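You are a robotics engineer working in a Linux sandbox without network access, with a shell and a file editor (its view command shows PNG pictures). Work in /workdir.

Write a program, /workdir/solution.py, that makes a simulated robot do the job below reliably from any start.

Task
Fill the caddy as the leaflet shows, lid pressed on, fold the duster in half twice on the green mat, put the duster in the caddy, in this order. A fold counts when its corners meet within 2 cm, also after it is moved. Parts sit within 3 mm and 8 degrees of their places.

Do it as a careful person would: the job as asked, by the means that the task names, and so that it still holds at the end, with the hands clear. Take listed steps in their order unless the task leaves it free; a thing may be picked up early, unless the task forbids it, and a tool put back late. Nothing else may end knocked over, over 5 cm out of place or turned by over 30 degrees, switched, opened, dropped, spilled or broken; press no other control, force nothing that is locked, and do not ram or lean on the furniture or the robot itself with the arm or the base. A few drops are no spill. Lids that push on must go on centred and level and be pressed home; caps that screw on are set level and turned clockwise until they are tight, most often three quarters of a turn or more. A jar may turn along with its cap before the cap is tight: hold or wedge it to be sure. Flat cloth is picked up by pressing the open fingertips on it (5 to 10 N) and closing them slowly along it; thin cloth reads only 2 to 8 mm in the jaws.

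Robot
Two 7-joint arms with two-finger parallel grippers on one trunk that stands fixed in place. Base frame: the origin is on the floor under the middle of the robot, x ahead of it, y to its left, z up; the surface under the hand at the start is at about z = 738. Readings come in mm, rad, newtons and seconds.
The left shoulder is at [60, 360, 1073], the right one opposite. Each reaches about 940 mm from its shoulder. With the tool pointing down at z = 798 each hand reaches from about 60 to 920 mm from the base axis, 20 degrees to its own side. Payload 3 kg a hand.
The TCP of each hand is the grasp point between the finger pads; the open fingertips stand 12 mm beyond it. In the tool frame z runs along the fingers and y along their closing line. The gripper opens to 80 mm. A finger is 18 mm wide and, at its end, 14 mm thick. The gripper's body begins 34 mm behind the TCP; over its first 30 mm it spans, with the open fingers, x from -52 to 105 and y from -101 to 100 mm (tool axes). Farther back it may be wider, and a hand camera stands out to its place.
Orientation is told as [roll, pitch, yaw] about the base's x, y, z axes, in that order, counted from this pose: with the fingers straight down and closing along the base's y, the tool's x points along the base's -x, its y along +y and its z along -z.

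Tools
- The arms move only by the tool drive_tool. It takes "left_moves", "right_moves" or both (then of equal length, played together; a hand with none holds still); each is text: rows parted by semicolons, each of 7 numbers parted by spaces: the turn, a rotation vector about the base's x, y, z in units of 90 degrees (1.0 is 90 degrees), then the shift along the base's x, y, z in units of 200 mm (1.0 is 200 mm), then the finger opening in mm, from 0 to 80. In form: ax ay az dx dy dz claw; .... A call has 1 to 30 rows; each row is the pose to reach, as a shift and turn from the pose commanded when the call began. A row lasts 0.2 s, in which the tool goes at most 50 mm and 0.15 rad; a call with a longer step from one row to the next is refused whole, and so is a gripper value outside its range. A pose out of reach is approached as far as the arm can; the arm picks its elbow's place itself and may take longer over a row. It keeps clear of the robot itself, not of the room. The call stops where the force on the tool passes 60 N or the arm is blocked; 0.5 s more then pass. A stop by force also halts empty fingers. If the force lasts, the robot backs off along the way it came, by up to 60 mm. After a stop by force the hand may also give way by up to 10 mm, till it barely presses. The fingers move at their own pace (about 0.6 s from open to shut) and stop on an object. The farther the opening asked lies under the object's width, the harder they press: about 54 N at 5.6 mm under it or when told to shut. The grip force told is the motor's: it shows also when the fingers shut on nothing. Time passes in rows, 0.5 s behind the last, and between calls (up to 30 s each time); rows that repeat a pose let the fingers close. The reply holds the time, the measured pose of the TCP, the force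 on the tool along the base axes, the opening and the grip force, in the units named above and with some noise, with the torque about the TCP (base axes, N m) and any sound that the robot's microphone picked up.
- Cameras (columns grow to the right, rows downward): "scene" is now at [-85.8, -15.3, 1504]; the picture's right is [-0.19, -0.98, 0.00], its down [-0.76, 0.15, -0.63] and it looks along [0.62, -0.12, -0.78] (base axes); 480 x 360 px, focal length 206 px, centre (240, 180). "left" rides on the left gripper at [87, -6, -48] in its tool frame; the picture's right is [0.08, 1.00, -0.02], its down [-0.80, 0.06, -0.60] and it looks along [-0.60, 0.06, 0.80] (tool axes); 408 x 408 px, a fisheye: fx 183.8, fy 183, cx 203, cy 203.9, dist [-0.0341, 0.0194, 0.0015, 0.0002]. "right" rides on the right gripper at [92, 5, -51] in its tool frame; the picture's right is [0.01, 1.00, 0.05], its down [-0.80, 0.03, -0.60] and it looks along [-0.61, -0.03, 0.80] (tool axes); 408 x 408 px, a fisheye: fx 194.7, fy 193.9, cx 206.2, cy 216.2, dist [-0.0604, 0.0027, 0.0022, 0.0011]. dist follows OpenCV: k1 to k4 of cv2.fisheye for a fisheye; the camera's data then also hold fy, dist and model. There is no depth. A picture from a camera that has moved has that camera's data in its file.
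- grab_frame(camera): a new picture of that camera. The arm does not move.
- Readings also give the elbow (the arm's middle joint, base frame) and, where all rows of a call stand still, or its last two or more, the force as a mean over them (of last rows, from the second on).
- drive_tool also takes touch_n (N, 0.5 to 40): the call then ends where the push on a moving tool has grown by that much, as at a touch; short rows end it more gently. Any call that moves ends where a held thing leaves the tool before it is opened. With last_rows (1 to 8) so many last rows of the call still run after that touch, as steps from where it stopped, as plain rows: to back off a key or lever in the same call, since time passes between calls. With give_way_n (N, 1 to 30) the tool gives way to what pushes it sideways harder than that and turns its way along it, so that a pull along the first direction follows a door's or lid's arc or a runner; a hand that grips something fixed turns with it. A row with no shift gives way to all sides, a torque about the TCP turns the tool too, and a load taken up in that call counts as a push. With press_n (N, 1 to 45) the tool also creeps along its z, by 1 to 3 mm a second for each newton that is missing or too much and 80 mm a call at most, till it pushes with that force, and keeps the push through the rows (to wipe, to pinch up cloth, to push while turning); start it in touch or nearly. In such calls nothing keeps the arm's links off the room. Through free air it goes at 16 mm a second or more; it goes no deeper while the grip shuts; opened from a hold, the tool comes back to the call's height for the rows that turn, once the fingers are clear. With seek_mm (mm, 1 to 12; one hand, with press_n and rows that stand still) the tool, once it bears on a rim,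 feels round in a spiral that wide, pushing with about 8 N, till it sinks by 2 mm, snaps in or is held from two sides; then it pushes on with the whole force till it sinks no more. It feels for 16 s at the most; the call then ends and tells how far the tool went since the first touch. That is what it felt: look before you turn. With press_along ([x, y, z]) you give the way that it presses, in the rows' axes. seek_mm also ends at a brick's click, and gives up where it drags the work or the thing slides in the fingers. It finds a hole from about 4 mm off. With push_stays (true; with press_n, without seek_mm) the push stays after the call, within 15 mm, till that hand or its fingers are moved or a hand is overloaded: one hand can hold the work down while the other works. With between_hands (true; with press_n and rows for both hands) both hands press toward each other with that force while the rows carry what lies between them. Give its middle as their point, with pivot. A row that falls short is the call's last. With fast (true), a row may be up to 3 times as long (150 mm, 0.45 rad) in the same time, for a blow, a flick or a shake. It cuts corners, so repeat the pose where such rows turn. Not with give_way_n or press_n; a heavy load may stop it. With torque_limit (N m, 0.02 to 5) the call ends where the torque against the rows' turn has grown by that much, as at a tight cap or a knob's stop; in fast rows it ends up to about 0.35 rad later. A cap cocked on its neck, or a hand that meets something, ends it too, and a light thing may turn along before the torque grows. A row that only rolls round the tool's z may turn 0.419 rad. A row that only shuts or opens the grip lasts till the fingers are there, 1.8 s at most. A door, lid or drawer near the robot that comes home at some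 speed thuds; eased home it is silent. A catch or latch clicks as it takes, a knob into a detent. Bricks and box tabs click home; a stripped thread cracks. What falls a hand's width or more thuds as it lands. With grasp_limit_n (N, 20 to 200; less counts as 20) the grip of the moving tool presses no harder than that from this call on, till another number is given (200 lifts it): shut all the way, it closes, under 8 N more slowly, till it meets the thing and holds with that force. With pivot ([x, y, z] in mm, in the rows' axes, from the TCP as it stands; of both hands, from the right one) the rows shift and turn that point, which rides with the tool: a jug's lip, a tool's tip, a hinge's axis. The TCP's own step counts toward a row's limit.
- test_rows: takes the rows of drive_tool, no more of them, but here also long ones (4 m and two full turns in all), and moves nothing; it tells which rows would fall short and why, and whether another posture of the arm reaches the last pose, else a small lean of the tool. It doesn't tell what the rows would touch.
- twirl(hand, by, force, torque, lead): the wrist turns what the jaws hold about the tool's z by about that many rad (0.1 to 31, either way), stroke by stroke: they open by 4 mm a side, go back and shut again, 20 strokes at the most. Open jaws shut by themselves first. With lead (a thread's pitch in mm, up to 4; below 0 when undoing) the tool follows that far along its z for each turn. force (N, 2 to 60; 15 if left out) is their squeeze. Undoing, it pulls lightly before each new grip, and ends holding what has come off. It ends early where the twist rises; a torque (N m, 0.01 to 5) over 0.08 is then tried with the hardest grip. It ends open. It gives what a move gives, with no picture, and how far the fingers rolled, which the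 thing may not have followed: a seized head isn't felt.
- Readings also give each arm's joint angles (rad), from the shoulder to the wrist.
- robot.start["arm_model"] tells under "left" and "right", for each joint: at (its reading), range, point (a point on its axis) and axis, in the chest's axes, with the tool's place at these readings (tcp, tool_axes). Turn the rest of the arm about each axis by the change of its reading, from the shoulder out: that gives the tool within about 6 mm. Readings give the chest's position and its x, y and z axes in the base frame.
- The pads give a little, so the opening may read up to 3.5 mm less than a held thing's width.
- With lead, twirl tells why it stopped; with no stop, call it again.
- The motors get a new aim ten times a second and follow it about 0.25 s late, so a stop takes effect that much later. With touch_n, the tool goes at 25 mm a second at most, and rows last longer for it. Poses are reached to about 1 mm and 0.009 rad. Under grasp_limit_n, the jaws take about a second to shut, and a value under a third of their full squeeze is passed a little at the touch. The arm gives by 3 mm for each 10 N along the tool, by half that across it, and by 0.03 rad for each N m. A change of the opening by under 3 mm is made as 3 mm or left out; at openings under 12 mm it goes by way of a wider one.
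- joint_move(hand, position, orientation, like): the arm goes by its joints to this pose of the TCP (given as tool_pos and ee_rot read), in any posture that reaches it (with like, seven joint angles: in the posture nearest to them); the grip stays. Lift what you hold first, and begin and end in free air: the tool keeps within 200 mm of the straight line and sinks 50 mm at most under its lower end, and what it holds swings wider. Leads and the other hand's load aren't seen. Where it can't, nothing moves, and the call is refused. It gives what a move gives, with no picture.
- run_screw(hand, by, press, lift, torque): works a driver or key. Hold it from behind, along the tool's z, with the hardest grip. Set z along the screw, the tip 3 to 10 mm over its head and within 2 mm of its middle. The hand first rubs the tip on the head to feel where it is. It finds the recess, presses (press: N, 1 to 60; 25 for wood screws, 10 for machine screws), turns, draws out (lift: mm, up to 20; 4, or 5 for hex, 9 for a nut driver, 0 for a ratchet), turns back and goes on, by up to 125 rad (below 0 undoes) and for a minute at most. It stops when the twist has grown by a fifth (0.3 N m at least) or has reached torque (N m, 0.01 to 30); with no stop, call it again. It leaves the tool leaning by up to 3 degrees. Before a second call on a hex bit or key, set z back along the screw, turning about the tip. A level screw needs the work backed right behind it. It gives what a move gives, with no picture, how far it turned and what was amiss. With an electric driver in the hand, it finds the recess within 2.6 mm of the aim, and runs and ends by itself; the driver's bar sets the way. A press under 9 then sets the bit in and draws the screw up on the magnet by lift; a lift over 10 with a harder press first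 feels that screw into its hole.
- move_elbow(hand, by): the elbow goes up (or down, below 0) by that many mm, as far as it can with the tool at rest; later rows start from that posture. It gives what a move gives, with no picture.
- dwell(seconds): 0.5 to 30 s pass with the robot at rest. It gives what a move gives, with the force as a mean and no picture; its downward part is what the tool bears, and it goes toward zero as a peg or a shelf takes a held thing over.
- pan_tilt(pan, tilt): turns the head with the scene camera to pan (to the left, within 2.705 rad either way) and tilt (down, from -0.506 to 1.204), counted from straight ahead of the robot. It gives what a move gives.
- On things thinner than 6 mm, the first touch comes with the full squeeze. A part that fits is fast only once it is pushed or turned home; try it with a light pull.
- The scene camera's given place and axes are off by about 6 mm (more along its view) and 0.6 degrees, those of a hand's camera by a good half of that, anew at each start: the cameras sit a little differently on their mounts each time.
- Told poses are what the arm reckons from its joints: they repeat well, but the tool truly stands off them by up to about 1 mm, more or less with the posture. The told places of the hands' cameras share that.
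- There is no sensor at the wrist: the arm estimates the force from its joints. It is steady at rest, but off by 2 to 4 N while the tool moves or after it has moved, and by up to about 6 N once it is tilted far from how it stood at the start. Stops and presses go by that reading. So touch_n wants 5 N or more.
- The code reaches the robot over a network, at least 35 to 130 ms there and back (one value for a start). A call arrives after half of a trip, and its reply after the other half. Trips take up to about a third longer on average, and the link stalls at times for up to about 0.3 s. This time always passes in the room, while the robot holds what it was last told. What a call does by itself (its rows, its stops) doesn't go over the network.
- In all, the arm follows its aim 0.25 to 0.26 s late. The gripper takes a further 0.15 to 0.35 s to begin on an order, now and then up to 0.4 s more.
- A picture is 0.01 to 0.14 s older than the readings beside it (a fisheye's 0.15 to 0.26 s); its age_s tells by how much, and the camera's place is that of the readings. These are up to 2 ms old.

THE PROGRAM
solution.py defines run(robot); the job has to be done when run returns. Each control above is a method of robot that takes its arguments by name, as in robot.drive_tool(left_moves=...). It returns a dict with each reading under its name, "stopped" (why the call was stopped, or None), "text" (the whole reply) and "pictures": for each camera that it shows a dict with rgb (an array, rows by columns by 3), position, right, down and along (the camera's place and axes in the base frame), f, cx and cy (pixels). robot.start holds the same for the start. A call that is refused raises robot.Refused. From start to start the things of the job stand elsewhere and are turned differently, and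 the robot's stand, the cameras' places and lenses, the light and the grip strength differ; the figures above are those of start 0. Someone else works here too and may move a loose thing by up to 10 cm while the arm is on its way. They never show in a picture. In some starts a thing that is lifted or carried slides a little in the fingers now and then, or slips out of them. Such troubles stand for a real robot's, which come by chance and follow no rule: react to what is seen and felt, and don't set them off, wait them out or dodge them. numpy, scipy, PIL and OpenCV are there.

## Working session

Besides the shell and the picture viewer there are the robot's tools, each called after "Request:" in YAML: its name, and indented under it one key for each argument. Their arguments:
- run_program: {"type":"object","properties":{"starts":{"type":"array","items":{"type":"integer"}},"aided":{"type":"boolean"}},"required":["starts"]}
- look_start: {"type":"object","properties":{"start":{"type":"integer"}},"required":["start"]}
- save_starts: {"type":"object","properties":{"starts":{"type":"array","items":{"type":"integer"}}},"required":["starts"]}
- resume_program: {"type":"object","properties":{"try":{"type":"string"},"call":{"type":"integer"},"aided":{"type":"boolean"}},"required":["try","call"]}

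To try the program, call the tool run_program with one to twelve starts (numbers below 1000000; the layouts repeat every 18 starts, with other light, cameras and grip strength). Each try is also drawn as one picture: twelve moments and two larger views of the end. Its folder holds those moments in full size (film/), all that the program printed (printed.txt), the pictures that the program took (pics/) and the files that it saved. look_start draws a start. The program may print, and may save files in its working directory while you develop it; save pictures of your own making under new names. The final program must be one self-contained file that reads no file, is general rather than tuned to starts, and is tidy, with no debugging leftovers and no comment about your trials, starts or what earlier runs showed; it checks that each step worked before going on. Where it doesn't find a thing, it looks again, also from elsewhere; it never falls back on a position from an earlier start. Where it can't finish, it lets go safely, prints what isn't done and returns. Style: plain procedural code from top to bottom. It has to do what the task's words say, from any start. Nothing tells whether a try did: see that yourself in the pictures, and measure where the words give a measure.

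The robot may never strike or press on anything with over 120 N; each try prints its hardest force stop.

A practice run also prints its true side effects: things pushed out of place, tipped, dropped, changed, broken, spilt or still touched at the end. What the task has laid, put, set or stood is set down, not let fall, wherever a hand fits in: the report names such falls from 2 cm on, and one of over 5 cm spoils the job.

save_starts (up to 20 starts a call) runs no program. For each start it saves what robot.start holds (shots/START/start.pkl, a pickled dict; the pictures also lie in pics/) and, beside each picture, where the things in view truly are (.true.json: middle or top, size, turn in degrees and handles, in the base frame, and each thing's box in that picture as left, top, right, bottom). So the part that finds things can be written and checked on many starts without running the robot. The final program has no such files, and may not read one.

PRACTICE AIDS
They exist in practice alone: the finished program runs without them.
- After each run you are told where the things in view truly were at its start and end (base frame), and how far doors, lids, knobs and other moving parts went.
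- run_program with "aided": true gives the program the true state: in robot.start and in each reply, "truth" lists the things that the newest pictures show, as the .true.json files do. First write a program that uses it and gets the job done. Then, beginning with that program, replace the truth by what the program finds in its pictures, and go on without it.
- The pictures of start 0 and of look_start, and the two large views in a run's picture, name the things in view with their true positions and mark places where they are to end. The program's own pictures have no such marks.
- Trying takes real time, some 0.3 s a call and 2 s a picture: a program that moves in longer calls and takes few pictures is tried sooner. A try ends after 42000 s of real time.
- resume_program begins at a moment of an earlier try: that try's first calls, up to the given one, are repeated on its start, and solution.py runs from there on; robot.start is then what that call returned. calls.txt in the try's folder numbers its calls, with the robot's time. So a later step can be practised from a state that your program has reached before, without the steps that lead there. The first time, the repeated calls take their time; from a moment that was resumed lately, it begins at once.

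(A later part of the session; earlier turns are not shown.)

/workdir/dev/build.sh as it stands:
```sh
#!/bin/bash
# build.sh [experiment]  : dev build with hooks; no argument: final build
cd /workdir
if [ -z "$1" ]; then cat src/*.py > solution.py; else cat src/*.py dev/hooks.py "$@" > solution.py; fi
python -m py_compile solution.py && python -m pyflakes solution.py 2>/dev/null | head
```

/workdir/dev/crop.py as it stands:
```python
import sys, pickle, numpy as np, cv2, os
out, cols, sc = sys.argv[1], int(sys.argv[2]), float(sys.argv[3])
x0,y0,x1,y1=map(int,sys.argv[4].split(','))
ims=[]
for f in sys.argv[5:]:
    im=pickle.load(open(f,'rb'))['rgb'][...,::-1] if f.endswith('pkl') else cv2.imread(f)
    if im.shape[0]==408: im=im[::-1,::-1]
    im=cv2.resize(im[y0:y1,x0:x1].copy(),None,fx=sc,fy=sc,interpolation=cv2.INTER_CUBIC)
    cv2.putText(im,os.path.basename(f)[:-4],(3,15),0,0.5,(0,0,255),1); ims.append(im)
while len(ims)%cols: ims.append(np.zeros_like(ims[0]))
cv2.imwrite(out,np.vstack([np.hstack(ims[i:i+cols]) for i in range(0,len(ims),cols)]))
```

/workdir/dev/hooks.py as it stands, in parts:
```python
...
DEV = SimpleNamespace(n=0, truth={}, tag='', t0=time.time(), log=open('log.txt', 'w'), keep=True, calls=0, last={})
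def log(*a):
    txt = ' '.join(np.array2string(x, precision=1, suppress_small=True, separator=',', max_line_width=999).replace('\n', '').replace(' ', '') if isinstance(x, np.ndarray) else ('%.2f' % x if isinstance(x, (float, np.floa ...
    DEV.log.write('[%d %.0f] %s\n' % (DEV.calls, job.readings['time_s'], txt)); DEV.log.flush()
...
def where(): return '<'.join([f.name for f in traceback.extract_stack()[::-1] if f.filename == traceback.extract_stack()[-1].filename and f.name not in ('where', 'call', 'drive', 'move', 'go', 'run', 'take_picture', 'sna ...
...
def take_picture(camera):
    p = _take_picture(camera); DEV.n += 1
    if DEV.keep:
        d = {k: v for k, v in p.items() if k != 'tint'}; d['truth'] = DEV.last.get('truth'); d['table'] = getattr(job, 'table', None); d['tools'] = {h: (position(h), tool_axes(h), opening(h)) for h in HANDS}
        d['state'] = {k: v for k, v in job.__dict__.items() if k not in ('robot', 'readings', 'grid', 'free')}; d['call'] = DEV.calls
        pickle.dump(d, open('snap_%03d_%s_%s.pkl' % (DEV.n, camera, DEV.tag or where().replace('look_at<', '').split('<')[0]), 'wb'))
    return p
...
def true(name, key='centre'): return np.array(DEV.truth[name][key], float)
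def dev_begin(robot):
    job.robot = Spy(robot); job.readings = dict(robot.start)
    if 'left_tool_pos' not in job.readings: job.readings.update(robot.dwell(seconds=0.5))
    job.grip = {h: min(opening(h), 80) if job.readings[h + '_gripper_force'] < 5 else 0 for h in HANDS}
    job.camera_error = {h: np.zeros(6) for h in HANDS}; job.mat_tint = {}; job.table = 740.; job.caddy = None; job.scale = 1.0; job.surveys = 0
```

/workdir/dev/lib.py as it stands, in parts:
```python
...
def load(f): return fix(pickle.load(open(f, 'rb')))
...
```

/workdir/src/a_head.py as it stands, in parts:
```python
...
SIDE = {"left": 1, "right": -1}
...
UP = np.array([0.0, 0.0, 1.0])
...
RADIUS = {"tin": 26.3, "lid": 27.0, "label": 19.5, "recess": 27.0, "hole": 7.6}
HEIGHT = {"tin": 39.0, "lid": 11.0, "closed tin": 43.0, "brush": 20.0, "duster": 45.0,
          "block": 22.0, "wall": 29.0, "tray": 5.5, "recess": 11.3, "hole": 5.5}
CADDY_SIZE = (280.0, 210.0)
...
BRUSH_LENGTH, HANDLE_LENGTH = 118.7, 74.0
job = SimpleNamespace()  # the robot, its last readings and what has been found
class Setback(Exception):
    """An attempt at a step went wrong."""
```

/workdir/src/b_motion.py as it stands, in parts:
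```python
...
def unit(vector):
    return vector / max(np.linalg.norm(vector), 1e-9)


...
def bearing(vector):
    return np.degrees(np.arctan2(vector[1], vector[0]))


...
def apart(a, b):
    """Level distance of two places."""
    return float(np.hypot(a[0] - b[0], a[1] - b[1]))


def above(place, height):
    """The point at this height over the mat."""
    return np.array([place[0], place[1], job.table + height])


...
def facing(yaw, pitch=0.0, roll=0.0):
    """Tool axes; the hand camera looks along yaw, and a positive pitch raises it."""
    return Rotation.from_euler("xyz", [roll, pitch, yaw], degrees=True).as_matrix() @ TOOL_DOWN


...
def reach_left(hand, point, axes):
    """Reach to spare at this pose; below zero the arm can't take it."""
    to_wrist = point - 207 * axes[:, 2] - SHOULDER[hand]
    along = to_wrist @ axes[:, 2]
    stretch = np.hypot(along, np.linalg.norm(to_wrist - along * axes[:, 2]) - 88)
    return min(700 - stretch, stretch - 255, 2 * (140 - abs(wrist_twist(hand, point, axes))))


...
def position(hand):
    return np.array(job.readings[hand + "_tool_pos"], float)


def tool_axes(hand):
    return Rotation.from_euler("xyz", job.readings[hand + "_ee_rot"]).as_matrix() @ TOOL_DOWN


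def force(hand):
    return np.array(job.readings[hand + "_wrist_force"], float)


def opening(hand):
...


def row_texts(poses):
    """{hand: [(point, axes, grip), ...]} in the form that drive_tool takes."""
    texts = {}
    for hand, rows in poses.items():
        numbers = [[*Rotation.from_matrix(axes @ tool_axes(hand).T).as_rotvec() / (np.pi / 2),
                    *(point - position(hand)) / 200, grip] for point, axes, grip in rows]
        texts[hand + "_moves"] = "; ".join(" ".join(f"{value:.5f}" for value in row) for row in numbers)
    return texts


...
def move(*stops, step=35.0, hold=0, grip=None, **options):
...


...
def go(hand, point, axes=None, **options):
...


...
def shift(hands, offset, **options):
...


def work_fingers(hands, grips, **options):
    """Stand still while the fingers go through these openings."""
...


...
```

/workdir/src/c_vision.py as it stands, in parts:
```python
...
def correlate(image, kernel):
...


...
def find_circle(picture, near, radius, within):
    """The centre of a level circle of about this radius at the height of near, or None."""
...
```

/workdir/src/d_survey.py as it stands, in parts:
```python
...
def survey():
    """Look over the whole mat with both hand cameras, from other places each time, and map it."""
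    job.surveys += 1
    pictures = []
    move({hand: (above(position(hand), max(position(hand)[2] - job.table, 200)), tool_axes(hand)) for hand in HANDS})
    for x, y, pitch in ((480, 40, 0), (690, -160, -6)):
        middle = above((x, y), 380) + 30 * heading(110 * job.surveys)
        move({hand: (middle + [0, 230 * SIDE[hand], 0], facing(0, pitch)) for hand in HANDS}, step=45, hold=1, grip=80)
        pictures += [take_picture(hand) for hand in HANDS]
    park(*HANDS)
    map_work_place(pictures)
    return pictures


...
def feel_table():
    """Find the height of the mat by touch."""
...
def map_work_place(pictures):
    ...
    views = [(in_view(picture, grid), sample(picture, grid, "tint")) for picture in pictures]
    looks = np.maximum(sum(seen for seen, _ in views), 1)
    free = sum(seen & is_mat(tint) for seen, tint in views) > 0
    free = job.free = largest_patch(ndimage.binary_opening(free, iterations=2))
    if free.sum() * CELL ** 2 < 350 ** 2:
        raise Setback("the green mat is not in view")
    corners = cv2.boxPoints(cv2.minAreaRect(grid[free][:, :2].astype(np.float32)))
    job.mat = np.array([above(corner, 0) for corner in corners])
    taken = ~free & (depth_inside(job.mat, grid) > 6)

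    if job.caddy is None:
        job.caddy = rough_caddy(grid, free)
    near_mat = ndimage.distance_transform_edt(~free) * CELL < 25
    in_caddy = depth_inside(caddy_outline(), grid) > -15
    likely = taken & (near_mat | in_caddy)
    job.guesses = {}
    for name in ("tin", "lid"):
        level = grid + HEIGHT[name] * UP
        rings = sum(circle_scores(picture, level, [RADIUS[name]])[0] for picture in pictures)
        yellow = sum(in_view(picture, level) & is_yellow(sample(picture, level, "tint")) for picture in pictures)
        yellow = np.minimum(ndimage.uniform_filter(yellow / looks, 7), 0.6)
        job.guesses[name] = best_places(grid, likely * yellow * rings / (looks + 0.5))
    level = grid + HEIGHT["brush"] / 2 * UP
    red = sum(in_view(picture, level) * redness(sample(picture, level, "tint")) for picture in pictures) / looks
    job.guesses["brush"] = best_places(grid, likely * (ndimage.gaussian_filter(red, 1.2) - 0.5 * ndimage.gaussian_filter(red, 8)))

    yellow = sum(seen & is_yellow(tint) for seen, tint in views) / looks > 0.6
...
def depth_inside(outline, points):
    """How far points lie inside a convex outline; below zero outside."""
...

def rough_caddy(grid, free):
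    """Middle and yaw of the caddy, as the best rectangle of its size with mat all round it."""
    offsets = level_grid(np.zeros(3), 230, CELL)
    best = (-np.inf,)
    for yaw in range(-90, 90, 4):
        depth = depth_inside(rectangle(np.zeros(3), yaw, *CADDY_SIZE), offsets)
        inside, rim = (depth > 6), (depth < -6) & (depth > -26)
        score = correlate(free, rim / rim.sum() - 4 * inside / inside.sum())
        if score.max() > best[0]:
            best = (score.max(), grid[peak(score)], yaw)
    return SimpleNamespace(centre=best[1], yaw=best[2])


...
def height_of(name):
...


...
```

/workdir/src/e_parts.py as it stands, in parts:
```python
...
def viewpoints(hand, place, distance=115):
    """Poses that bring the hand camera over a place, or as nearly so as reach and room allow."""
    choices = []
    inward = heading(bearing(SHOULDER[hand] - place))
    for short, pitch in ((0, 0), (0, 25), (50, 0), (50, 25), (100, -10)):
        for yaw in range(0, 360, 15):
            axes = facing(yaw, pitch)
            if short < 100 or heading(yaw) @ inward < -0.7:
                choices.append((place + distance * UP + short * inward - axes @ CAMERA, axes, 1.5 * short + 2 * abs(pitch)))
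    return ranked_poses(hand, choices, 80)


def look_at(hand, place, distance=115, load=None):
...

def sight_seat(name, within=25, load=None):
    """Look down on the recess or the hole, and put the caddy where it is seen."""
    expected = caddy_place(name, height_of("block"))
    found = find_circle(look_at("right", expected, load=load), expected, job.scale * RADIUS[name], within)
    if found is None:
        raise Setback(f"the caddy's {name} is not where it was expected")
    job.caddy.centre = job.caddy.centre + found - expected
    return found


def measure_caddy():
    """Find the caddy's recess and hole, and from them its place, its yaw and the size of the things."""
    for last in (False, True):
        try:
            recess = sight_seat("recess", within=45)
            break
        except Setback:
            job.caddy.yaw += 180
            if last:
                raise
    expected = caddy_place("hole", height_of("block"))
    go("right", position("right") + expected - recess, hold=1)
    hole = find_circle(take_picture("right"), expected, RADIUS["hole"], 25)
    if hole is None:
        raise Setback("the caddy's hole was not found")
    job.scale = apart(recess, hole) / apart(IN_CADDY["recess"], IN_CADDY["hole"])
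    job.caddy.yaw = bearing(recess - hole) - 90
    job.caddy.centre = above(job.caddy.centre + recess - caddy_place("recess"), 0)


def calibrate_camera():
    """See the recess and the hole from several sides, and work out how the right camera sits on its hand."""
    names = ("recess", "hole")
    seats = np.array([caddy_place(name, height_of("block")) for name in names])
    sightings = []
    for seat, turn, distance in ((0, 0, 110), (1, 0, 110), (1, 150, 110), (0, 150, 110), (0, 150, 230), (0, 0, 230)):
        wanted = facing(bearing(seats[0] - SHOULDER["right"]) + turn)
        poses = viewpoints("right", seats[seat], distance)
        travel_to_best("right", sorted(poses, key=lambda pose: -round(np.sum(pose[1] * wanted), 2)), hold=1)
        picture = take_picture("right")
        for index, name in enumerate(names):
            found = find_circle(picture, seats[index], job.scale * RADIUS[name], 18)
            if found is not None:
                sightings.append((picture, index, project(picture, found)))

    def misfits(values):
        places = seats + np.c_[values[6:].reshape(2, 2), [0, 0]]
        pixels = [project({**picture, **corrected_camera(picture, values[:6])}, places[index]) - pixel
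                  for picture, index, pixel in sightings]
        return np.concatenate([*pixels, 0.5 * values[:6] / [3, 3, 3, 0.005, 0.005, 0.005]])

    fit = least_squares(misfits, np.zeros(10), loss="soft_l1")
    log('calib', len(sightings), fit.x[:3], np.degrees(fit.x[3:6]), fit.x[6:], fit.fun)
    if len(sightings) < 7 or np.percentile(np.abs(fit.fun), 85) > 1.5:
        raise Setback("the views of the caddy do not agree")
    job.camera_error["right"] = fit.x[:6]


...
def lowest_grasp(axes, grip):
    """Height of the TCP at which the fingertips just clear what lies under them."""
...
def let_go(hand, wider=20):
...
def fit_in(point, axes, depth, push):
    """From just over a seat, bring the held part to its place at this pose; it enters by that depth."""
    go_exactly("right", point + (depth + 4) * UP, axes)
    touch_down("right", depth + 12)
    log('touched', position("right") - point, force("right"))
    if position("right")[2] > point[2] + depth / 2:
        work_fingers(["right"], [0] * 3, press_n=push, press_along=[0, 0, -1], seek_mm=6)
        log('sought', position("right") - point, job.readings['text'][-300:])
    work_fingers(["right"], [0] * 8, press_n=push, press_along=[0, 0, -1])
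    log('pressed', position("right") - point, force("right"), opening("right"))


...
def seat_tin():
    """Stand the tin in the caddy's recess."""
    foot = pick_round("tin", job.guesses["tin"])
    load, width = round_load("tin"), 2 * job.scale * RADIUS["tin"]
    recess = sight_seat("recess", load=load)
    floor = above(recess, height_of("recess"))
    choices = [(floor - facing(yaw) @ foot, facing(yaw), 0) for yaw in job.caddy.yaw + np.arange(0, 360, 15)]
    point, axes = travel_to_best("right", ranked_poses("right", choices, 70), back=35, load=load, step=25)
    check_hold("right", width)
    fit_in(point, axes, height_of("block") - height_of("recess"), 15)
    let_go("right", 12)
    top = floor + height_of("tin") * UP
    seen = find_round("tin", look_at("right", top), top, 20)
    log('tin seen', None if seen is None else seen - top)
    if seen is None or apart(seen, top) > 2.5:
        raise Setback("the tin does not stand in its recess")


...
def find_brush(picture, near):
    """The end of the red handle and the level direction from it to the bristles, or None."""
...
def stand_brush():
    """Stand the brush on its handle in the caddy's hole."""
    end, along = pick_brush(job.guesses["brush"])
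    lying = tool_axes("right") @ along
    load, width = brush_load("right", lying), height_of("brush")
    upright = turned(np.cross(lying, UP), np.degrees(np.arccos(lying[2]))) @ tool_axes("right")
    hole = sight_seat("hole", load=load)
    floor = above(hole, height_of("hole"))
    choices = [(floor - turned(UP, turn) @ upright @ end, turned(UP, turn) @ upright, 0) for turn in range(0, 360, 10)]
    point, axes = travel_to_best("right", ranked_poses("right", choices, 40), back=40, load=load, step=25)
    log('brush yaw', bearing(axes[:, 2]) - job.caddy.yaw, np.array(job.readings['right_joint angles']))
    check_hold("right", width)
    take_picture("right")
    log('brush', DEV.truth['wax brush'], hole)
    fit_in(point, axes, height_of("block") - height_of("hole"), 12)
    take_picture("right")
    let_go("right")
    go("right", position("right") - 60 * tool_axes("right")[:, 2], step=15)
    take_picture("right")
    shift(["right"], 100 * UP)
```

View /workdir/tmp/a.png

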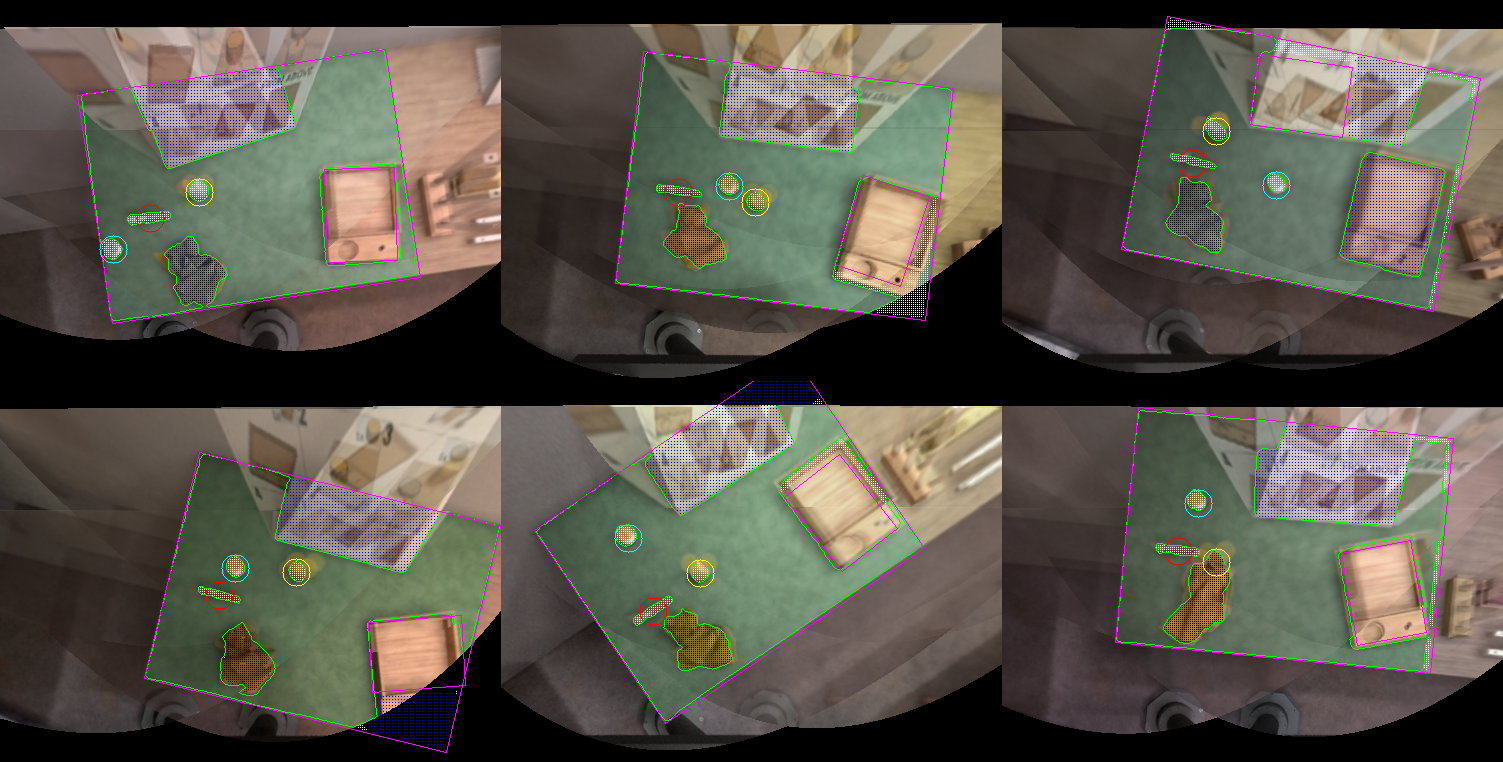

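```bash
cd /workdir && python - <<'EOF'
s=open('src/a_head.py').read()
s=s.replace('"block": 22.0','"block": 20.0')
open('src/a_head.py','w').write(s)
s=open('src/b_motion.py').read()
a=s.index('        numbers = [[*Rot'); b=s.index('    return texts')
s=s[:a]+'''        lines, last = [], np.zeros(3)
        for point, axes, grip in rows:
            turn = Rotation.from_matrix(axes @ tool_axes(hand).T).as_rotvec()
            last = turn if np.linalg.norm(turn - last) < np.pi else turn - 2 * np.pi * unit(turn)
            numbers = [*last / (np.pi / 2), *(point - position(hand)) / 200, grip]
            lines.append(" ".join(f"{number:.5f}" for number in numbers))
        texts[hand + "_moves"] = "; ".join(lines)
'''+s[b:]
s=s.replace('min(700 - stretch','min(720 - stretch').replace('2 * (140 - abs','2 * (155 - abs')
open('src/b_motion.py','w').write(s)
s=open('src/d_survey.py').read()
s=s.replace('''    for x, y, pitch in ((480, 40, 0), (690, -160, -6)):''','''    for x, y, spread, pitch in ((690, -160, 230, -8), (560, 60, 230, 0), (470, -70, 350, 15)):''').replace('[0, 230 * SIDE[hand], 0]','[0, spread * SIDE[hand], 0]')
s=s.replace('''    taken = ~free & (depth_inside(job.mat, grid) > 6)
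''','''    taken = ~free & (depth_inside(job.mat, grid) > 12) & np.any([seen for seen, _ in views], axis=0)
''')
s=s.replace('''job.caddy = rough_caddy(grid, free)''','''warmth = np.min([np.where(seen, tint[..., 0], 1) for seen, tint in views], axis=0)
        job.caddy = rough_caddy(grid, free, taken * np.minimum(warmth, 0.4))''')
s=s.replace('''def rough_caddy(grid, free):
    """Middle and yaw of the caddy, as the best rectangle of its size with mat all round it."""''','''def rough_caddy(grid, free, warmth):
    """Middle and yaw of the caddy, as the best wood-coloured rectangle of its size with mat round it."""''')
s=s.replace('''        inside, rim = (depth > 6), (depth < -6) & (depth > -26)
        score = correlate(free, rim / rim.sum() - 4 * inside / inside.sum())
''','''        inside, rim = np.clip(depth + 15, 0, 25), np.clip(20 - abs(depth + 20), 0, None)
        score = correlate(free, rim / rim.sum()) + correlate(8 * warmth - 4 * free, inside / inside.sum())
''')
s=s.replace('''level = grid + HEIGHT[name] * UP''','''level = grid + height_of(name) * UP''').replace('[RADIUS[name]])[0]','[job.scale * RADIUS[name]])[0]')
open('src/d_survey.py','w').write(s)
s=open('src/e_parts.py').read()
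s=s.replace('((0, 0), (0, 25), (50, 0), (50, 25), (100, -10))','((0, 10), (0, 25), (50, 10), (50, 30), (100, -10))').replace('1.5 * short + 2 * abs(pitch)','1.5 * short + 2 * abs(pitch - 10)')
s=s.replace('''def sight_seat(name, within=25, load=None):''','''def sight_seat(name, distance=115, load=None):''').replace('''look_at("right", expected, load=load), expected, job.scale * RADIUS[name], within)''','''look_at("right", expected, distance, load), expected, job.scale * RADIUS[name], distance / 3)''').replace('sight_seat("recess", within=45)','sight_seat("recess", 150)')
s=s.replace('''    go("right", position("right") + expected - recess, hold=1)
    hole = find_circle(take_picture("right"), expected, RADIUS["hole"], 25)
    if hole is None:
        raise Setback("the caddy's hole was not found")
''','''    picture = look_at("right", (recess + expected) / 2, 150)
    recess = find_circle(picture, recess, job.scale * RADIUS["recess"], 15)
    hole = find_circle(picture, expected, job.scale * RADIUS["hole"], 30)
    if recess is None or hole is None:
        raise Setback("the caddy's hole was not found")
''')
s=s.replace("apart(seen, top) > 2.5","apart(seen, top) > 8")
s=s.replace("job.readings['text'][-300:]","job.readings['the right tool went since the first touch']")
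open('src/e_parts.py','w').write(s)
EOF
cat > dev/x_parts.py <<'EOF'
def tt(n): t = DEV.truth.get(n); return t and (t['centre'], t['tilt'], t['foot_top_z'])
def run(robot):
    dev_begin(robot)
    try:
        feel_table(); log('table', job.table - DEV.truth['green mat_top']['top'][2], [round(apart(job.guesses[k][0], true(n))) for k, n in (('tin', 'wax tin'), ('lid', 'tin lid'), ('brush', 'wax brush'))])
        measure_caddy(); calibrate_camera(); measure_caddy(); log('caddy', job.caddy.centre - true('caddy'), job.caddy.yaw - 90 - DEV.truth['caddy']['yaw'], job.scale * 280 - true('caddy', 'size')[1])
        for step in (seat_tin, close_tin, stand_brush):
            for attempt in range(3):
                try:
                    survey(); step(); break
                except Setback as e:
                    log('SETBACK', step.__name__, e)
            else: break
    except Exception as e:
        log('CRASH', traceback.format_exc()[-300:])
    log('END', [tt(n) for n in ('wax tin', 'tin lid', 'wax brush')], job.table)
EOF
sed -i "s/log('brush', DEV.truth\['wax brush'\], hole)/log('brush', tt('wax brush'), hole)/; s/fit.x\[6:\], fit.fun)/np.abs(fit.fun).max())/" src/e_parts.py
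dev/build.sh dev/x_parts.py
```

```text
(no output)
```

Request:
run_program:
  starts: [1,3,4,5,6,16]
  aided: true

```text
start 1: the program ran to its end; ended at 306 s after 205 calls; force stops 0; side effects: none; picture: runs/037_start1/film.png
truly, at the start (base frame, mm): wax tin middle [677.0, 107.0, 757.0], turned 119.0 degrees; wax brush middle [596.0, 255.0, 746.0], turned 179.0 degrees; tin lid middle [503.0, 366.0, 743.0], turned -170.0 degrees; duster middle [439.0, 126.0, 755.0], its own corners [[479.0, 187.0, 738.0], [534.0, 129.0, 741.0], [382.0, 115.0, 738.0], [344.0, 155.0, 738.0]], 24% lying open; green mat top [699.0, -45.0, 737.0], turned -82.0 degrees; caddy top [637.0, -374.0, 743.0], turned -86.0 degrees; caddy middle [603.0, -376.0, 752.0], turned -86.0 degrees
truly, at the end (base frame, mm): wax tin middle [495.0, -343.0, 768.0], turned 123.0 degrees; wax brush middle [598.0, -415.0, 752.0], turned -44.0 degrees; tin lid middle [495.0, -343.0, 786.0], turned 169.0 degrees; duster middle [439.0, 126.0, 755.0], its own corners [[479.0, 187.0, 738.0], [534.0, 129.0, 741.0], [382.0, 115.0, 738.0], [344.0, 155.0, 738.0]], 24% lying open; green mat top [699.0, -45.0, 737.0], turned -82.0 degrees; caddy top [637.0, -375.0, 743.0], turned -85.0 degrees; ladder rung middle [571.0, -604.0, 840.0], turned -82.0 degrees; ladder rung middle [629.0, -596.0, 840.0], turned -82.0 degrees; caddy middle [602.0, -378.0, 752.0], turned -85.0 degrees; ladder rung middle [686.0, -587.0, 840.0], turned -82.0 degrees; rung stand middle [629.0, -596.0, 752.0], turned 8.0 degrees

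start 3: the program ran to its end; ended at 308 s after 194 calls; force stops 0; side effects: none; picture: runs/037_start3/film.png
truly, at the start (base frame, mm): wax tin middle [849.0, 59.0, 763.0], turned 62.0 degrees; wax brush middle [763.0, 132.0, 752.0], turned 160.0 degrees; tin lid middle [697.0, -116.0, 748.0], turned 44.0 degrees; duster middle [610.0, 118.0, 758.0], its own corners [[712.0, 151.0, 743.0], [697.0, 80.0, 765.0], [496.0, 85.0, 743.0], [575.0, 209.0, 743.0]], 26% lying open; green mat top [758.0, -185.0, 742.0], turned -101.0 degrees; caddy top [640.0, -460.0, 748.0], turned -103.0 degrees; caddy middle [603.0, -451.0, 758.0], turned -103.0 degrees; waxing caddy leaflet middle [939.0, -279.0, 884.0], turned -98.0 degrees; ladder rung middle [561.0, -687.0, 847.0], turned -72.0 degrees; ladder rung middle [448.0, -668.0, 839.0], turned -101.0 degrees; ladder rung middle [504.0, -706.0, 847.0], turned -72.0 degrees
truly, at the end (base frame, mm): wax brush middle [464.0, -558.0, 769.0], turned 65.0 degrees; tin lid middle [502.0, -379.0, 796.0], turned 44.0 degrees; duster middle [611.0, 118.0, 755.0], its own corners [[723.0, 140.0, 743.0], [699.0, 84.0, 765.0], [496.0, 85.0, 743.0], [574.0, 209.0, 743.0]], 26% lying open; green mat top [758.0, -185.0, 742.0], turned -101.0 degrees; caddy top [642.0, -462.0, 748.0], turned -103.0 degrees; caddy middle [604.0, -453.0, 758.0], turned -103.0 degrees; ladder rung middle [448.0, -668.0, 839.0], turned -101.0 degrees; ladder rung middle [561.0, -687.0, 847.0], turned -72.0 degrees; ladder rung middle [504.0, -706.0, 847.0], turned -72.0 degrees; rung stand middle [504.0, -706.0, 757.0], turned 18.0 degrees

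start 4: the program ran to its end; ended at 158 s after 109 calls; force stops 0; side effects: wx tin is still touched; picture: runs/037_start4/film.png
truly, at the start (base frame, mm): wax tin middle [678.0, -187.0, 757.0], turned 179.0 degrees; wax brush middle [609.0, 47.0, 746.0], turned 157.0 degrees; tin lid middle [693.0, -3.0, 742.0], turned -31.0 degrees; duster middle [422.0, -33.0, 752.0], its own corners [[473.0, 18.0, 737.0], [527.0, -35.0, 750.0], [360.0, -32.0, 737.0], [348.0, 37.0, 737.0]], 25% lying open; green mat top [592.0, -269.0, 736.0], turned -104.0 degrees; caddy top [427.0, -528.0, 742.0], turned -84.0 degrees; caddy middle [389.0, -532.0, 752.0], turned -84.0 degrees; ladder rung middle [320.0, -753.0, 836.0], turned -104.0 degrees; ladder rung middle [375.0, -767.0, 836.0], turned -104.0 degrees; ladder rung middle [265.0, -740.0, 836.0], turned -104.0 degrees; waxing caddy leaflet middle [817.0, -337.0, 863.0], turned -104.0 degrees
truly, at the end (base frame, mm): wax tin middle [340.0, -537.0, 800.0], turned 143.0 degrees; wax brush middle [609.0, 47.0, 746.0], turned 157.0 degrees; tin lid middle [693.0, -3.0, 742.0], turned -31.0 degrees; duster middle [422.0, -33.0, 752.0], its own corners [[473.0, 18.0, 737.0], [527.0, -35.0, 750.0], [360.0, -32.0, 737.0], [348.0, 37.0, 737.0]], 25% lying open; green mat top [592.0, -269.0, 736.0], turned -104.0 degrees; caddy top [427.0, -528.0, 742.0], turned -84.0 degrees; caddy middle [389.0, -532.0, 752.0], turned -84.0 degrees; ladder rung middle [265.0, -740.0, 836.0], turned -104.0 degrees; ladder rung middle [320.0, -753.0, 836.0], turned -104.0 degrees; rung stand middle [320.0, -753.0, 750.0], turned -14.0 degrees; ladder rung middle [375.0, -767.0, 836.0], turned -104.0 degrees

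start 5: the program ran to its end; ended at 169 s after 120 calls; force stops 0; side effects: none; picture: runs/037_start5/film.png
truly, at the start (base frame, mm): wax tin middle [673.0, 106.0, 755.0], turned 174.0 degrees; wax brush middle [559.0, 245.0, 743.0], turned -154.0 degrees; tin lid middle [783.0, 326.0, 740.0], turned 39.0 degrees; duster middle [474.0, 113.0, 750.0], its own corners [[538.0, 211.0, 735.0], [567.0, 152.0, 756.0], [413.0, 39.0, 735.0], [387.0, 166.0, 735.0]], 26% lying open; green mat top [782.0, 21.0, 734.0], turned -56.0 degrees; caddy top [898.0, -287.0, 740.0], turned -54.0 degrees
truly, at the end (base frame, mm): wax tin middle [584.0, -47.0, 755.0], turned 164.0 degrees; wax brush middle [559.0, 245.0, 743.0], turned -154.0 degrees; tin lid middle [783.0, 326.0, 740.0], turned 39.0 degrees; duster middle [474.0, 113.0, 750.0], its own corners [[538.0, 211.0, 735.0], [567.0, 152.0, 756.0], [413.0, 39.0, 735.0], [387.0, 166.0, 735.0]], 26% lying open; green mat top [782.0, 21.0, 734.0], turned -56.0 degrees; caddy top [898.0, -287.0, 740.0], turned -54.0 degrees

start 6: the program ran to its end; ended at 380 s after 255 calls; force stops 0; side effects: none; picture: runs/037_start6/film.png
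truly, at the start (base frame, mm): wax tin middle [706.0, 62.0, 757.0], turned -147.0 degrees; wax brush middle [740.0, 178.0, 746.0], turned 3.0 degrees; tin lid middle [887.0, 116.0, 742.0], turned -8.0 degrees; duster middle [587.0, 98.0, 753.0], its own corners [[691.0, 126.0, 737.0], [692.0, 27.0, 737.0], [520.0, 129.0, 760.0], [506.0, 218.0, 739.0]], 31% lying open; green mat top [771.0, -138.0, 736.0], turned -96.0 degrees; caddy top [646.0, -425.0, 743.0], turned -79.0 degrees; caddy middle [611.0, -432.0, 752.0], turned -79.0 degrees; waxing caddy leaflet middle [921.0, -266.0, 868.0], turned -94.0 degrees
truly, at the end (base frame, mm): wax tin middle [497.0, -407.0, 769.0], turned -177.0 degrees; wax brush middle [515.0, -506.0, 801.0], turned -12.0 degrees; tin lid middle [497.0, -407.0, 787.0], turned -2.0 degrees; duster middle [587.0, 98.0, 752.0], its own corners [[691.0, 127.0, 737.0], [693.0, 30.0, 737.0], [519.0, 129.0, 761.0], [506.0, 218.0, 739.0]], 31% lying open; green mat top [771.0, -138.0, 736.0], turned -96.0 degrees; caddy top [647.0, -426.0, 743.0], turned -79.0 degrees; ladder rung middle [513.0, -650.0, 836.0], turned -96.0 degrees; ladder rung middle [569.0, -656.0, 836.0], turned -96.0 degrees; ladder rung middle [625.0, -661.0, 836.0], turned -96.0 degrees; caddy middle [611.0, -432.0, 752.0], turned -79.0 degrees; rung stand middle [569.0, -656.0, 751.0], turned -6.0 degrees

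start 16: the program ran to its end; ended at 239 s after 162 calls; force stops 0; side effects: wx brush on the floor; picture: runs/037_start16/film.png
truly, at the start (base frame, mm): wax tin middle [648.0, -63.0, 757.0], turned 142.0 degrees; wax brush middle [678.0, 169.0, 746.0], turned 164.0 degrees; tin lid middle [698.0, 20.0, 742.0], turned 146.0 degrees; duster middle [543.0, 117.0, 754.0], its own corners [[642.0, 167.0, 738.0], [638.0, 95.0, 751.0], [471.0, 103.0, 737.0], [520.0, 213.0, 737.0]], 24% lying open; green mat top [698.0, -147.0, 736.0], turned -97.0 degrees; caddy top [574.0, -455.0, 742.0], turned -106.0 degrees; caddy middle [538.0, -444.0, 752.0], turned -106.0 degrees; waxing caddy leaflet middle [910.0, -160.0, 861.0], turned -97.0 degrees
truly, at the end (base frame, mm): wax tin middle [447.0, -365.0, 769.0], turned 128.0 degrees; wax brush middle [-5.0, -357.0, 4.0], turned -100.0 degrees; tin lid middle [447.0, -365.0, 789.0], turned 176.0 degrees; duster middle [543.0, 117.0, 754.0], its own corners [[642.0, 167.0, 739.0], [637.0, 94.0, 750.0], [470.0, 103.0, 737.0], [520.0, 213.0, 737.0]], 24% lying open; green mat top [698.0, -147.0, 736.0], turned -97.0 degrees; caddy top [577.0, -455.0, 742.0], turned -107.0 degrees; caddy middle [541.0, -444.0, 752.0], turned -107.0 degrees; ladder rung middle [495.0, -675.0, 835.0], turned -85.0 degrees; ladder rung middle [439.0, -681.0, 835.0], turned -85.0 degrees; ladder rung middle [383.0, -686.0, 835.0], turned -85.0 degrees; rung stand middle [439.0, -681.0, 750.0], turned 5.0 degrees
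```

```bash
cd /workdir && for f in runs/037_start*/log.txt; do echo $f; grep -v "grasp \|seen\|lid top" $f | cut -c1-190; done
```

```text
runs/037_start1/log.txt
[14 22] table 0.80 [5, 6, 6]
[38 52] calib 11 [2.9,0.4,-7.4] [-0.2,-0.,0.2] 1.24
[44 56] caddy [-0.2,0.4,-14.2] 0.36 -0.04
[83 112] touched [1.,-0.1,0.6] [0.1,0.6,0.4]
[84 114] pressed [1.5,-0.2,0.5] [-2.,-1.8,16.3] 49.70
[106 141] SETBACK close_tin the fingers do not hold the part
[145 198] touched [0.6,0.4,11.1] [2.1,1.3,0.6]
[146 198] STOP work_fingers<fit_in<close_tin stopped in row 3 (right hand): it sank and bears again, or is held from two sides; the commanded pose is now t
[146 198] SOUND work_fingers<fit_in<close_tin {'heard': 'snap'}
[146 201] sought [-0.5,1.,4.] [-1.3, 0.5, -6.7]
[147 203] pressed [-0.,1.,3.9] [-4.3,0.8,19.7] 51.80
[194 278] brush yaw 27.13 [-0.4,0.1,0.1,2.6,1.9,0.6,-2.6]
[195 278] brush ([501.0, -439.0, 843.0], 5, [783.0, 903.0]) [502.4,-437.7,757.7]
[198 281] touched [-0.4,-0.3,13.9] [2.1,0.2,1.3]
[199 299] sought [1.8,-4.9,11.5] [2.0, -4.7, -2.4]
[200 301] pressed [2.1,-5.4,11.4] [2.6,4.,9.5] 17.60
[205 306] END [([495.0, -343.0, 768.0], 0, [749.0, 788.0]), ([495.0, -343.0, 786.0], 0, [781.0, 792.0]), ([598.0, -415.0, 752.0], 88, [738.0, 766.0])] 737.80
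runs/037_start16/log.txt
[14 22] table 0.30 [4, 7, 8]
[38 48] calib 10 [-4.9,-1.,1.] [-0.3,0.,-0.] 0.82
[44 52] caddy [0.5,0.5,-15.7] 0.30 0.03
[70 84] touched [0.3,0.1,0.] [1.,0.9,0.7]
[71 87] pressed [0.6,0.5,-0.3] [-0.4,0.9,14.7] 54.20
[102 128] touched [0.,-0.2,7.7] [-0.1,0.6,0.3]
[103 128] STOP work_fingers<fit_in<close_tin stopped in row 3 (right hand): it sank and bears again, or is held from two sides; the commanded pose is now t
[103 128] SOUND work_fingers<fit_in<close_tin {'heard': 'snap'}
[103 133] sought [0.6,-2.1,0.3] [0.1, -2.0, -7.2]
[104 135] pressed [0.7,-2.,0.1] [-3.9,0.5,18.3] 56.80
[151 212] brush yaw 180.71 [-0.1,0.3,-0.2,2.2,0.,1.4,-3.2]
[152 212] brush ([417.0, -468.0, 847.0], 7, [782.0, 912.0]) [414.6,-467.6,757.9]
[155 215] touched [0.5,-0.7,15.3] [0.4,-0.8,0.9]
[156 232] sought [3.9,4.1,14.5] [3.3, 4.4, -0.9]
[157 234] pressed [5.1,3.6,14.6] [-2.2,-1.9,14.1] 19.60
[160 236] SOUND stand_brush {'heard': 'thud, thud'}
[162 239] END [([447.0, -365.0, 769.0], 0, [748.0, 790.0]), ([447.0, -365.0, 789.0], 0, [783.0, 795.0]), ([-5.0, -357.0, 4.0], 88, [-12.0, 20.0])] 736.30
runs/037_start3/log.txt
[14 21] table 0.00 [2, 6, 3]
[38 50] calib 12 [-0.2,1.6,1.7] [-0.2,-0.2,0.1] 0.61
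[44 55] caddy [-0.5,0.6,-16.] 0.06 -1.28
[64 83] STOP travel<travel_to_best<set_down stopped in row 5 (left hand): the held thing left the tool; the commanded pose is now the measured one
[64 84] SETBACK seat_tin the left hand did not arrive: stopped in row 5 (left hand): the held thing left the tool; the commanded pose is now the measured one
[102 150] touched [-0.1,-0.2,0.8] [-0.3,1.2,0.1]
[103 153] pressed [0.6,-0.2,0.4] [-1.4,0.1,10.] 55.10
[133 192] touched [-0.1,0.1,7.6] [1.4,0.4,-1.3]
[134 192] STOP work_fingers<fit_in<close_tin stopped in row 3 (right hand): it sank and bears again, or is held from two sides; the commanded pose is now t
[134 192] SOUND work_fingers<fit_in<close_tin {'heard': 'snap'}
[134 197] sought [1.4,-3.1,0.7] [0.9, -3.4, -6.9]
[135 199] pressed [1.4,-2.9,0.5] [-7.6,1.,18.8] 58.10
[183 280] brush yaw -73.24 [1.5,0.7,-1.4,2.7,-0.2,0.3,1.8]
[184 280] brush ([478.0, -481.0, 855.0], 8, [788.0, 922.0]) [478.3,-484.8,764.]
[187 284] touched [1.1,0.7,16.2] [-1.7,0.6,-0.5]
[188 301] sought [5.6,-2.1,14.9] [4.8, -3.1, -1.2]
[189 303] pressed [5.2,-3.,14.6] [-3.5,0.9,13.6] 20.10
[191 303] SOUND work_fingers<let_go<stand_brush {'heard': 'thud'}
[194 308] END [([502.0, -379.0, 776.0], 0, [755.0, 798.0]), ([502.0, -379.0, 796.0], 0, [790.0, 802.0]), ([464.0, -558.0, 769.0], 108, [737.0, 801.0])] 742.00
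runs/037_start4/log.txt
[14 23] table 0.20 [2, 4, 4]
[38 53] calib 11 [-0.2,-1.3,0.3] [-0.1,-0.,-0.] 0.40
[44 58] caddy [0.3,1.4,-15.8] 0.16 1.76
[67 96] SETBACK seat_tin the tin was not found
[88 130] SETBACK seat_tin a place is out of the right hand's reach
[90 132] SOUND survey {'heard': 'thud'}
[109 157] SETBACK seat_tin a place is out of the right hand's reach
[109 157] END [([340.0, -537.0, 800.0], 10, [774.0, 826.0]), ([693.0, -3.0, 742.0], 0, [736.0, 748.0]), ([609.0, 47.0, 746.0], 88, [729.0, 763.0])] 736.20
runs/037_start5/log.txt
[14 22] table 0.50 [3, 7, 1]
[38 54] calib 9 [1.5,-1.6,-1.2] [-0.,-0.2,-0.1] 0.69
[44 60] caddy [-0.4,-2.3,-14.5] -0.23 -2.73
[64 83] STOP travel<travel_to_best<set_down stopped in row 4 (left hand): the held thing left the tool; the commanded pose is now the measured one
[64 85] SETBACK seat_tin the left hand did not arrive: stopped in row 4 (left hand): the held thing left the tool; the commanded pose is now the measured one
[97 130] STOP travel<travel_to_best<look_at stopped in row 6 (right hand): the held thing left the tool; the commanded pose is now the measured one
[97 132] SETBACK seat_tin the right hand did not arrive: stopped in row 6 (right hand): the held thing left the tool; the commanded pose is now the measured one
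[120 169] SETBACK seat_tin the tin was not found
[120 169] END [([584.0, -47.0, 755.0], 0, [734.0, 775.0]), ([783.0, 326.0, 740.0], 0, [734.0, 745.0]), ([559.0, 245.0, 743.0], 88, [727.0, 760.0])] 734.50
runs/037_start6/log.txt
[14 23] table 0.90 [4, 5, 21]
[38 52] calib 10 [2.9,0.4,-2.7] [0.,-0.3,0.1] 3.49
[44 56] caddy [1.,0.5,-15.1] -0.53 2.23
[75 102] SETBACK seat_tin the fingers do not hold the part
[95 125] STOP travel<travel_to_best<look_at stopped in row 7 (right hand): the held thing left the tool; the commanded pose is now the measured one
[95 127] SETBACK seat_tin the right hand did not arrive: stopped in row 7 (right hand): the held thing left the tool; the commanded pose is now the measured one
[121 159] touched [0.3,-0.1,0.3] [-0.1,0.6,0.2]
[122 161] pressed [0.8,-0.5,0.2] [-3.8,0.7,14.8] 51.50
[147 191] STOP travel<travel_to_best<set_down stopped in row 5 (left hand): the held thing left the tool; the commanded pose is now the measured one
[147 193] SETBACK close_tin the left hand did not arrive: stopped in row 5 (left hand): the held thing left the tool; the commanded pose is now the measured one
[169 224] STOP travel<travel_to_best<set_down stopped in row 24 (left hand): the held thing left the tool; the commanded pose is now the measured one
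[169 229] SETBACK close_tin the left hand did not arrive: stopped in row 24 (left hand): the held thing left the tool; the commanded pose is now the measured one
[195 265] touched [0.2,-0.7,7.1] [-1.,0.1,-0.9]
[196 265] STOP work_fingers<fit_in<close_tin stopped in row 3 (right hand): it sank and bears again, or is held from two sides; the commanded pose is now t
[196 265] SOUND work_fingers<fit_in<close_tin {'heard': 'snap'}
[196 271] sought [-0.8,1.1,0.1] [-1.0, 1.7, -6.6]
[197 273] pressed [-0.7,1.,-0.1] [-7.8,-0.3,21.8] 54.10
[244 351] brush yaw -12.42 [-2.1,1.3,1.3,2.6,-2.4,0.6,1.]
[245 351] brush ([512.0, -508.0, 840.0], 5, [778.0, 902.0]) [515.5,-508.1,757.6]
[248 355] touched [0.3,0.6,14.] [-0.8,0.1,1.9]
[249 355] STOP work_fingers<fit_in<stand_brush stopped in row 3 (right hand): it sank and bears again, or is held from two sides; the commanded pose is now t
[249 374] sought [4.6,1.2,-4.1] [4.4, 0.4, -18.3]
[250 376] pressed [4.4,1.7,-4.5] [-2.6,-3.6,11.4] 18.50
[255 380] END [([497.0, -407.0, 769.0], 0, [748.0, 789.0]), ([497.0, -407.0, 787.0], 0, [782.0, 793.0]), ([515.0, -506.0, 801.0], 0, [739.0, 862.0])] 736.90
```

```bash
cd /workdir && cat >> dev/hooks.py <<'EOF'
def dev_resume(robot, f):
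    dev_begin(robot); st = pickle.load(open('/workdir/runs/' + f, 'rb'))['state']; st.pop('grip'); job.__dict__.update(st)
def tt(n): t = DEV.truth.get(n); return t and (t['centre'], t['tilt'], t['foot_top_z'])
EOF
sed -i "s/not in ('robot', 'readings', 'grid', 'free')/not in ('robot', 'readings', 'grid')/" dev/hooks.py
ls runs/037_start16/*brush*; python -c "
import pickle,glob
for f in sorted(glob.glob('runs/037_start16/*pick_brush*')): print(f,pickle.load(open(f,'rb'))['call'])"
f=$(ls runs/037_start16/*right_pick_brush* | cut -d/ -f2-)
cat > dev/x_try.py <<EOF
def run(robot):
    dev_resume(robot, '$f'); take_picture('right'); guess = true('wax brush'); home = position('right'), tool_axes('right')
    for pitch, share, limit in ((43, 1.13, 200), (36, 1.13, 200), (30, 1.13, 200), (43, 1.13, 25), (36, 1.2, 200), (36, 1.06, 200), (36, 0.9, 200), (43, 1.22, 200)):
        end, along = find_brush(take_picture('right'), guess)
        axes = facing(bearing(along), pitch); point = above(end + share * job.scale * HANDLE_LENGTH * along, lowest_grasp(axes, 50))
        go('right', point + 40 * UP, axes, grip=50); go('right', point, axes, step=8, hold=1); f = force('right')
        work_fingers(['right'], [0, 0], grasp_limit_n=limit); take_picture('right'); a = tt('wax brush')
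        shift(['right'], 20 * UP, hold=2); take_picture('right'); b = tt('wax brush')
        job.robot.dwell(seconds=5); take_picture('right'); c = tt('wax brush')
        log(pitch, share, limit, f, opening('right'), a[:2], b[:2], c[:2])
        go('right', point + UP, axes, step=8, hold=1); let_go('right'); move({'right': (point + 40 * UP, axes)}, {'right': home}, hold=1)
EOF
dev/build.sh dev/x_try.py
```

```text
runs/037_start16/snap_041_left_pick_brush.pkl
runs/037_start16/snap_042_right_pick_brush.pkl
runs/037_start16/snap_044_right_stand_brush.pkl
runs/037_start16/snap_045_right_stand_brush.pkl
runs/037_start16/snap_046_right_stand_brush.pkl
runs/037_start16/snap_041_left_pick_brush.pkl 129
runs/037_start16/snap_042_right_pick_brush.pkl 142
```

Request:
resume_program:
  try: "037_start16"
  call: 142
  aided: true

```text
start 16: the program ran to its end; ended at 381 s after 97 calls; force stops 0; side effects: none; picture: runs/038_start16/film.png
truly, at the start (base frame, mm): wax tin middle [648.0, -63.0, 757.0], turned 142.0 degrees; wax brush middle [678.0, 169.0, 746.0], turned 164.0 degrees; tin lid middle [698.0, 20.0, 742.0], turned 146.0 degrees; duster middle [543.0, 117.0, 754.0], its own corners [[642.0, 167.0, 738.0], [638.0, 95.0, 751.0], [471.0, 103.0, 737.0], [520.0, 213.0, 737.0]], 24% lying open; green mat top [698.0, -147.0, 736.0], turned -97.0 degrees; caddy top [574.0, -455.0, 742.0], turned -106.0 degrees; caddy middle [538.0, -444.0, 752.0], turned -106.0 degrees; waxing caddy leaflet middle [910.0, -160.0, 861.0], turned -97.0 degrees
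truly, at the end (base frame, mm): wax tin middle [445.0, -369.0, 769.0], turned 128.0 degrees; wax brush middle [515.0, -105.0, 746.0], turned 18.0 degrees; tin lid middle [445.0, -369.0, 789.0], turned 176.0 degrees; duster middle [543.0, 117.0, 754.0], its own corners [[642.0, 167.0, 739.0], [637.0, 94.0, 750.0], [470.0, 103.0, 737.0], [520.0, 213.0, 737.0]], 24% lying open; green mat top [698.0, -147.0, 736.0], turned -97.0 degrees; caddy top [576.0, -457.0, 742.0], turned -107.0 degrees; waxing caddy leaflet middle [910.0, -160.0, 861.0], turned -97.0 degrees; caddy middle [540.0, -446.0, 752.0], turned -107.0 degrees
```

```bash
cd /workdir && cat runs/038*/log.txt; python dev/crop.py tmp/a.png 2 5 130,40,280,160 runs/037_start16/snap_04[46]*
```

```text
[10 203] 43 1.13 200 [0.2,1.9,3.5] 19.40 ([527.0, -106.0, 746.0], 88) ([527.0, -106.0, 766.0], 88) ([527.0, -106.0, 766.0], 88)
[22 226] 36 1.13 200 [0.7,0.5,2.5] 19.60 ([525.0, -107.0, 746.0], 88) ([525.0, -107.0, 765.0], 88) ([525.0, -107.0, 765.0], 88)
[34 249] 30 1.13 200 [0.5,0.,1.9] 19.60 ([524.0, -107.0, 746.0], 88) ([524.0, -106.0, 765.0], 88) ([524.0, -106.0, 765.0], 88)
[46 273] 43 1.13 25 [0.1,-1.5,4.5] 19.80 ([530.0, -105.0, 746.0], 88) ([530.0, -105.0, 765.0], 88) ([530.0, -105.0, 765.0], 88)
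[58 296] 36 1.20 200 [-0.6,-0.2,2.4] 19.40 ([531.0, -104.0, 746.0], 88) ([531.0, -105.0, 766.0], 88) ([531.0, -105.0, 766.0], 88)
[70 320] 36 1.06 200 [0.9,-0.6,2.] 19.60 ([530.0, -103.0, 746.0], 88) ([530.0, -104.0, 766.0], 88) ([530.0, -104.0, 765.0], 88)
[82 343] 36 0.90 200 [0.9,0.7,1.8] 19.20 ([531.0, -102.0, 746.0], 88) ([531.0, -102.0, 765.0], 88) ([531.0, -102.0, 765.0], 88)
[94 367] 43 1.22 200 [-0.5,-0.9,3.2] 19.40 ([531.0, -101.0, 746.0], 88) ([531.0, -102.0, 766.0], 88) ([531.0, -102.0, 766.0], 88)
```

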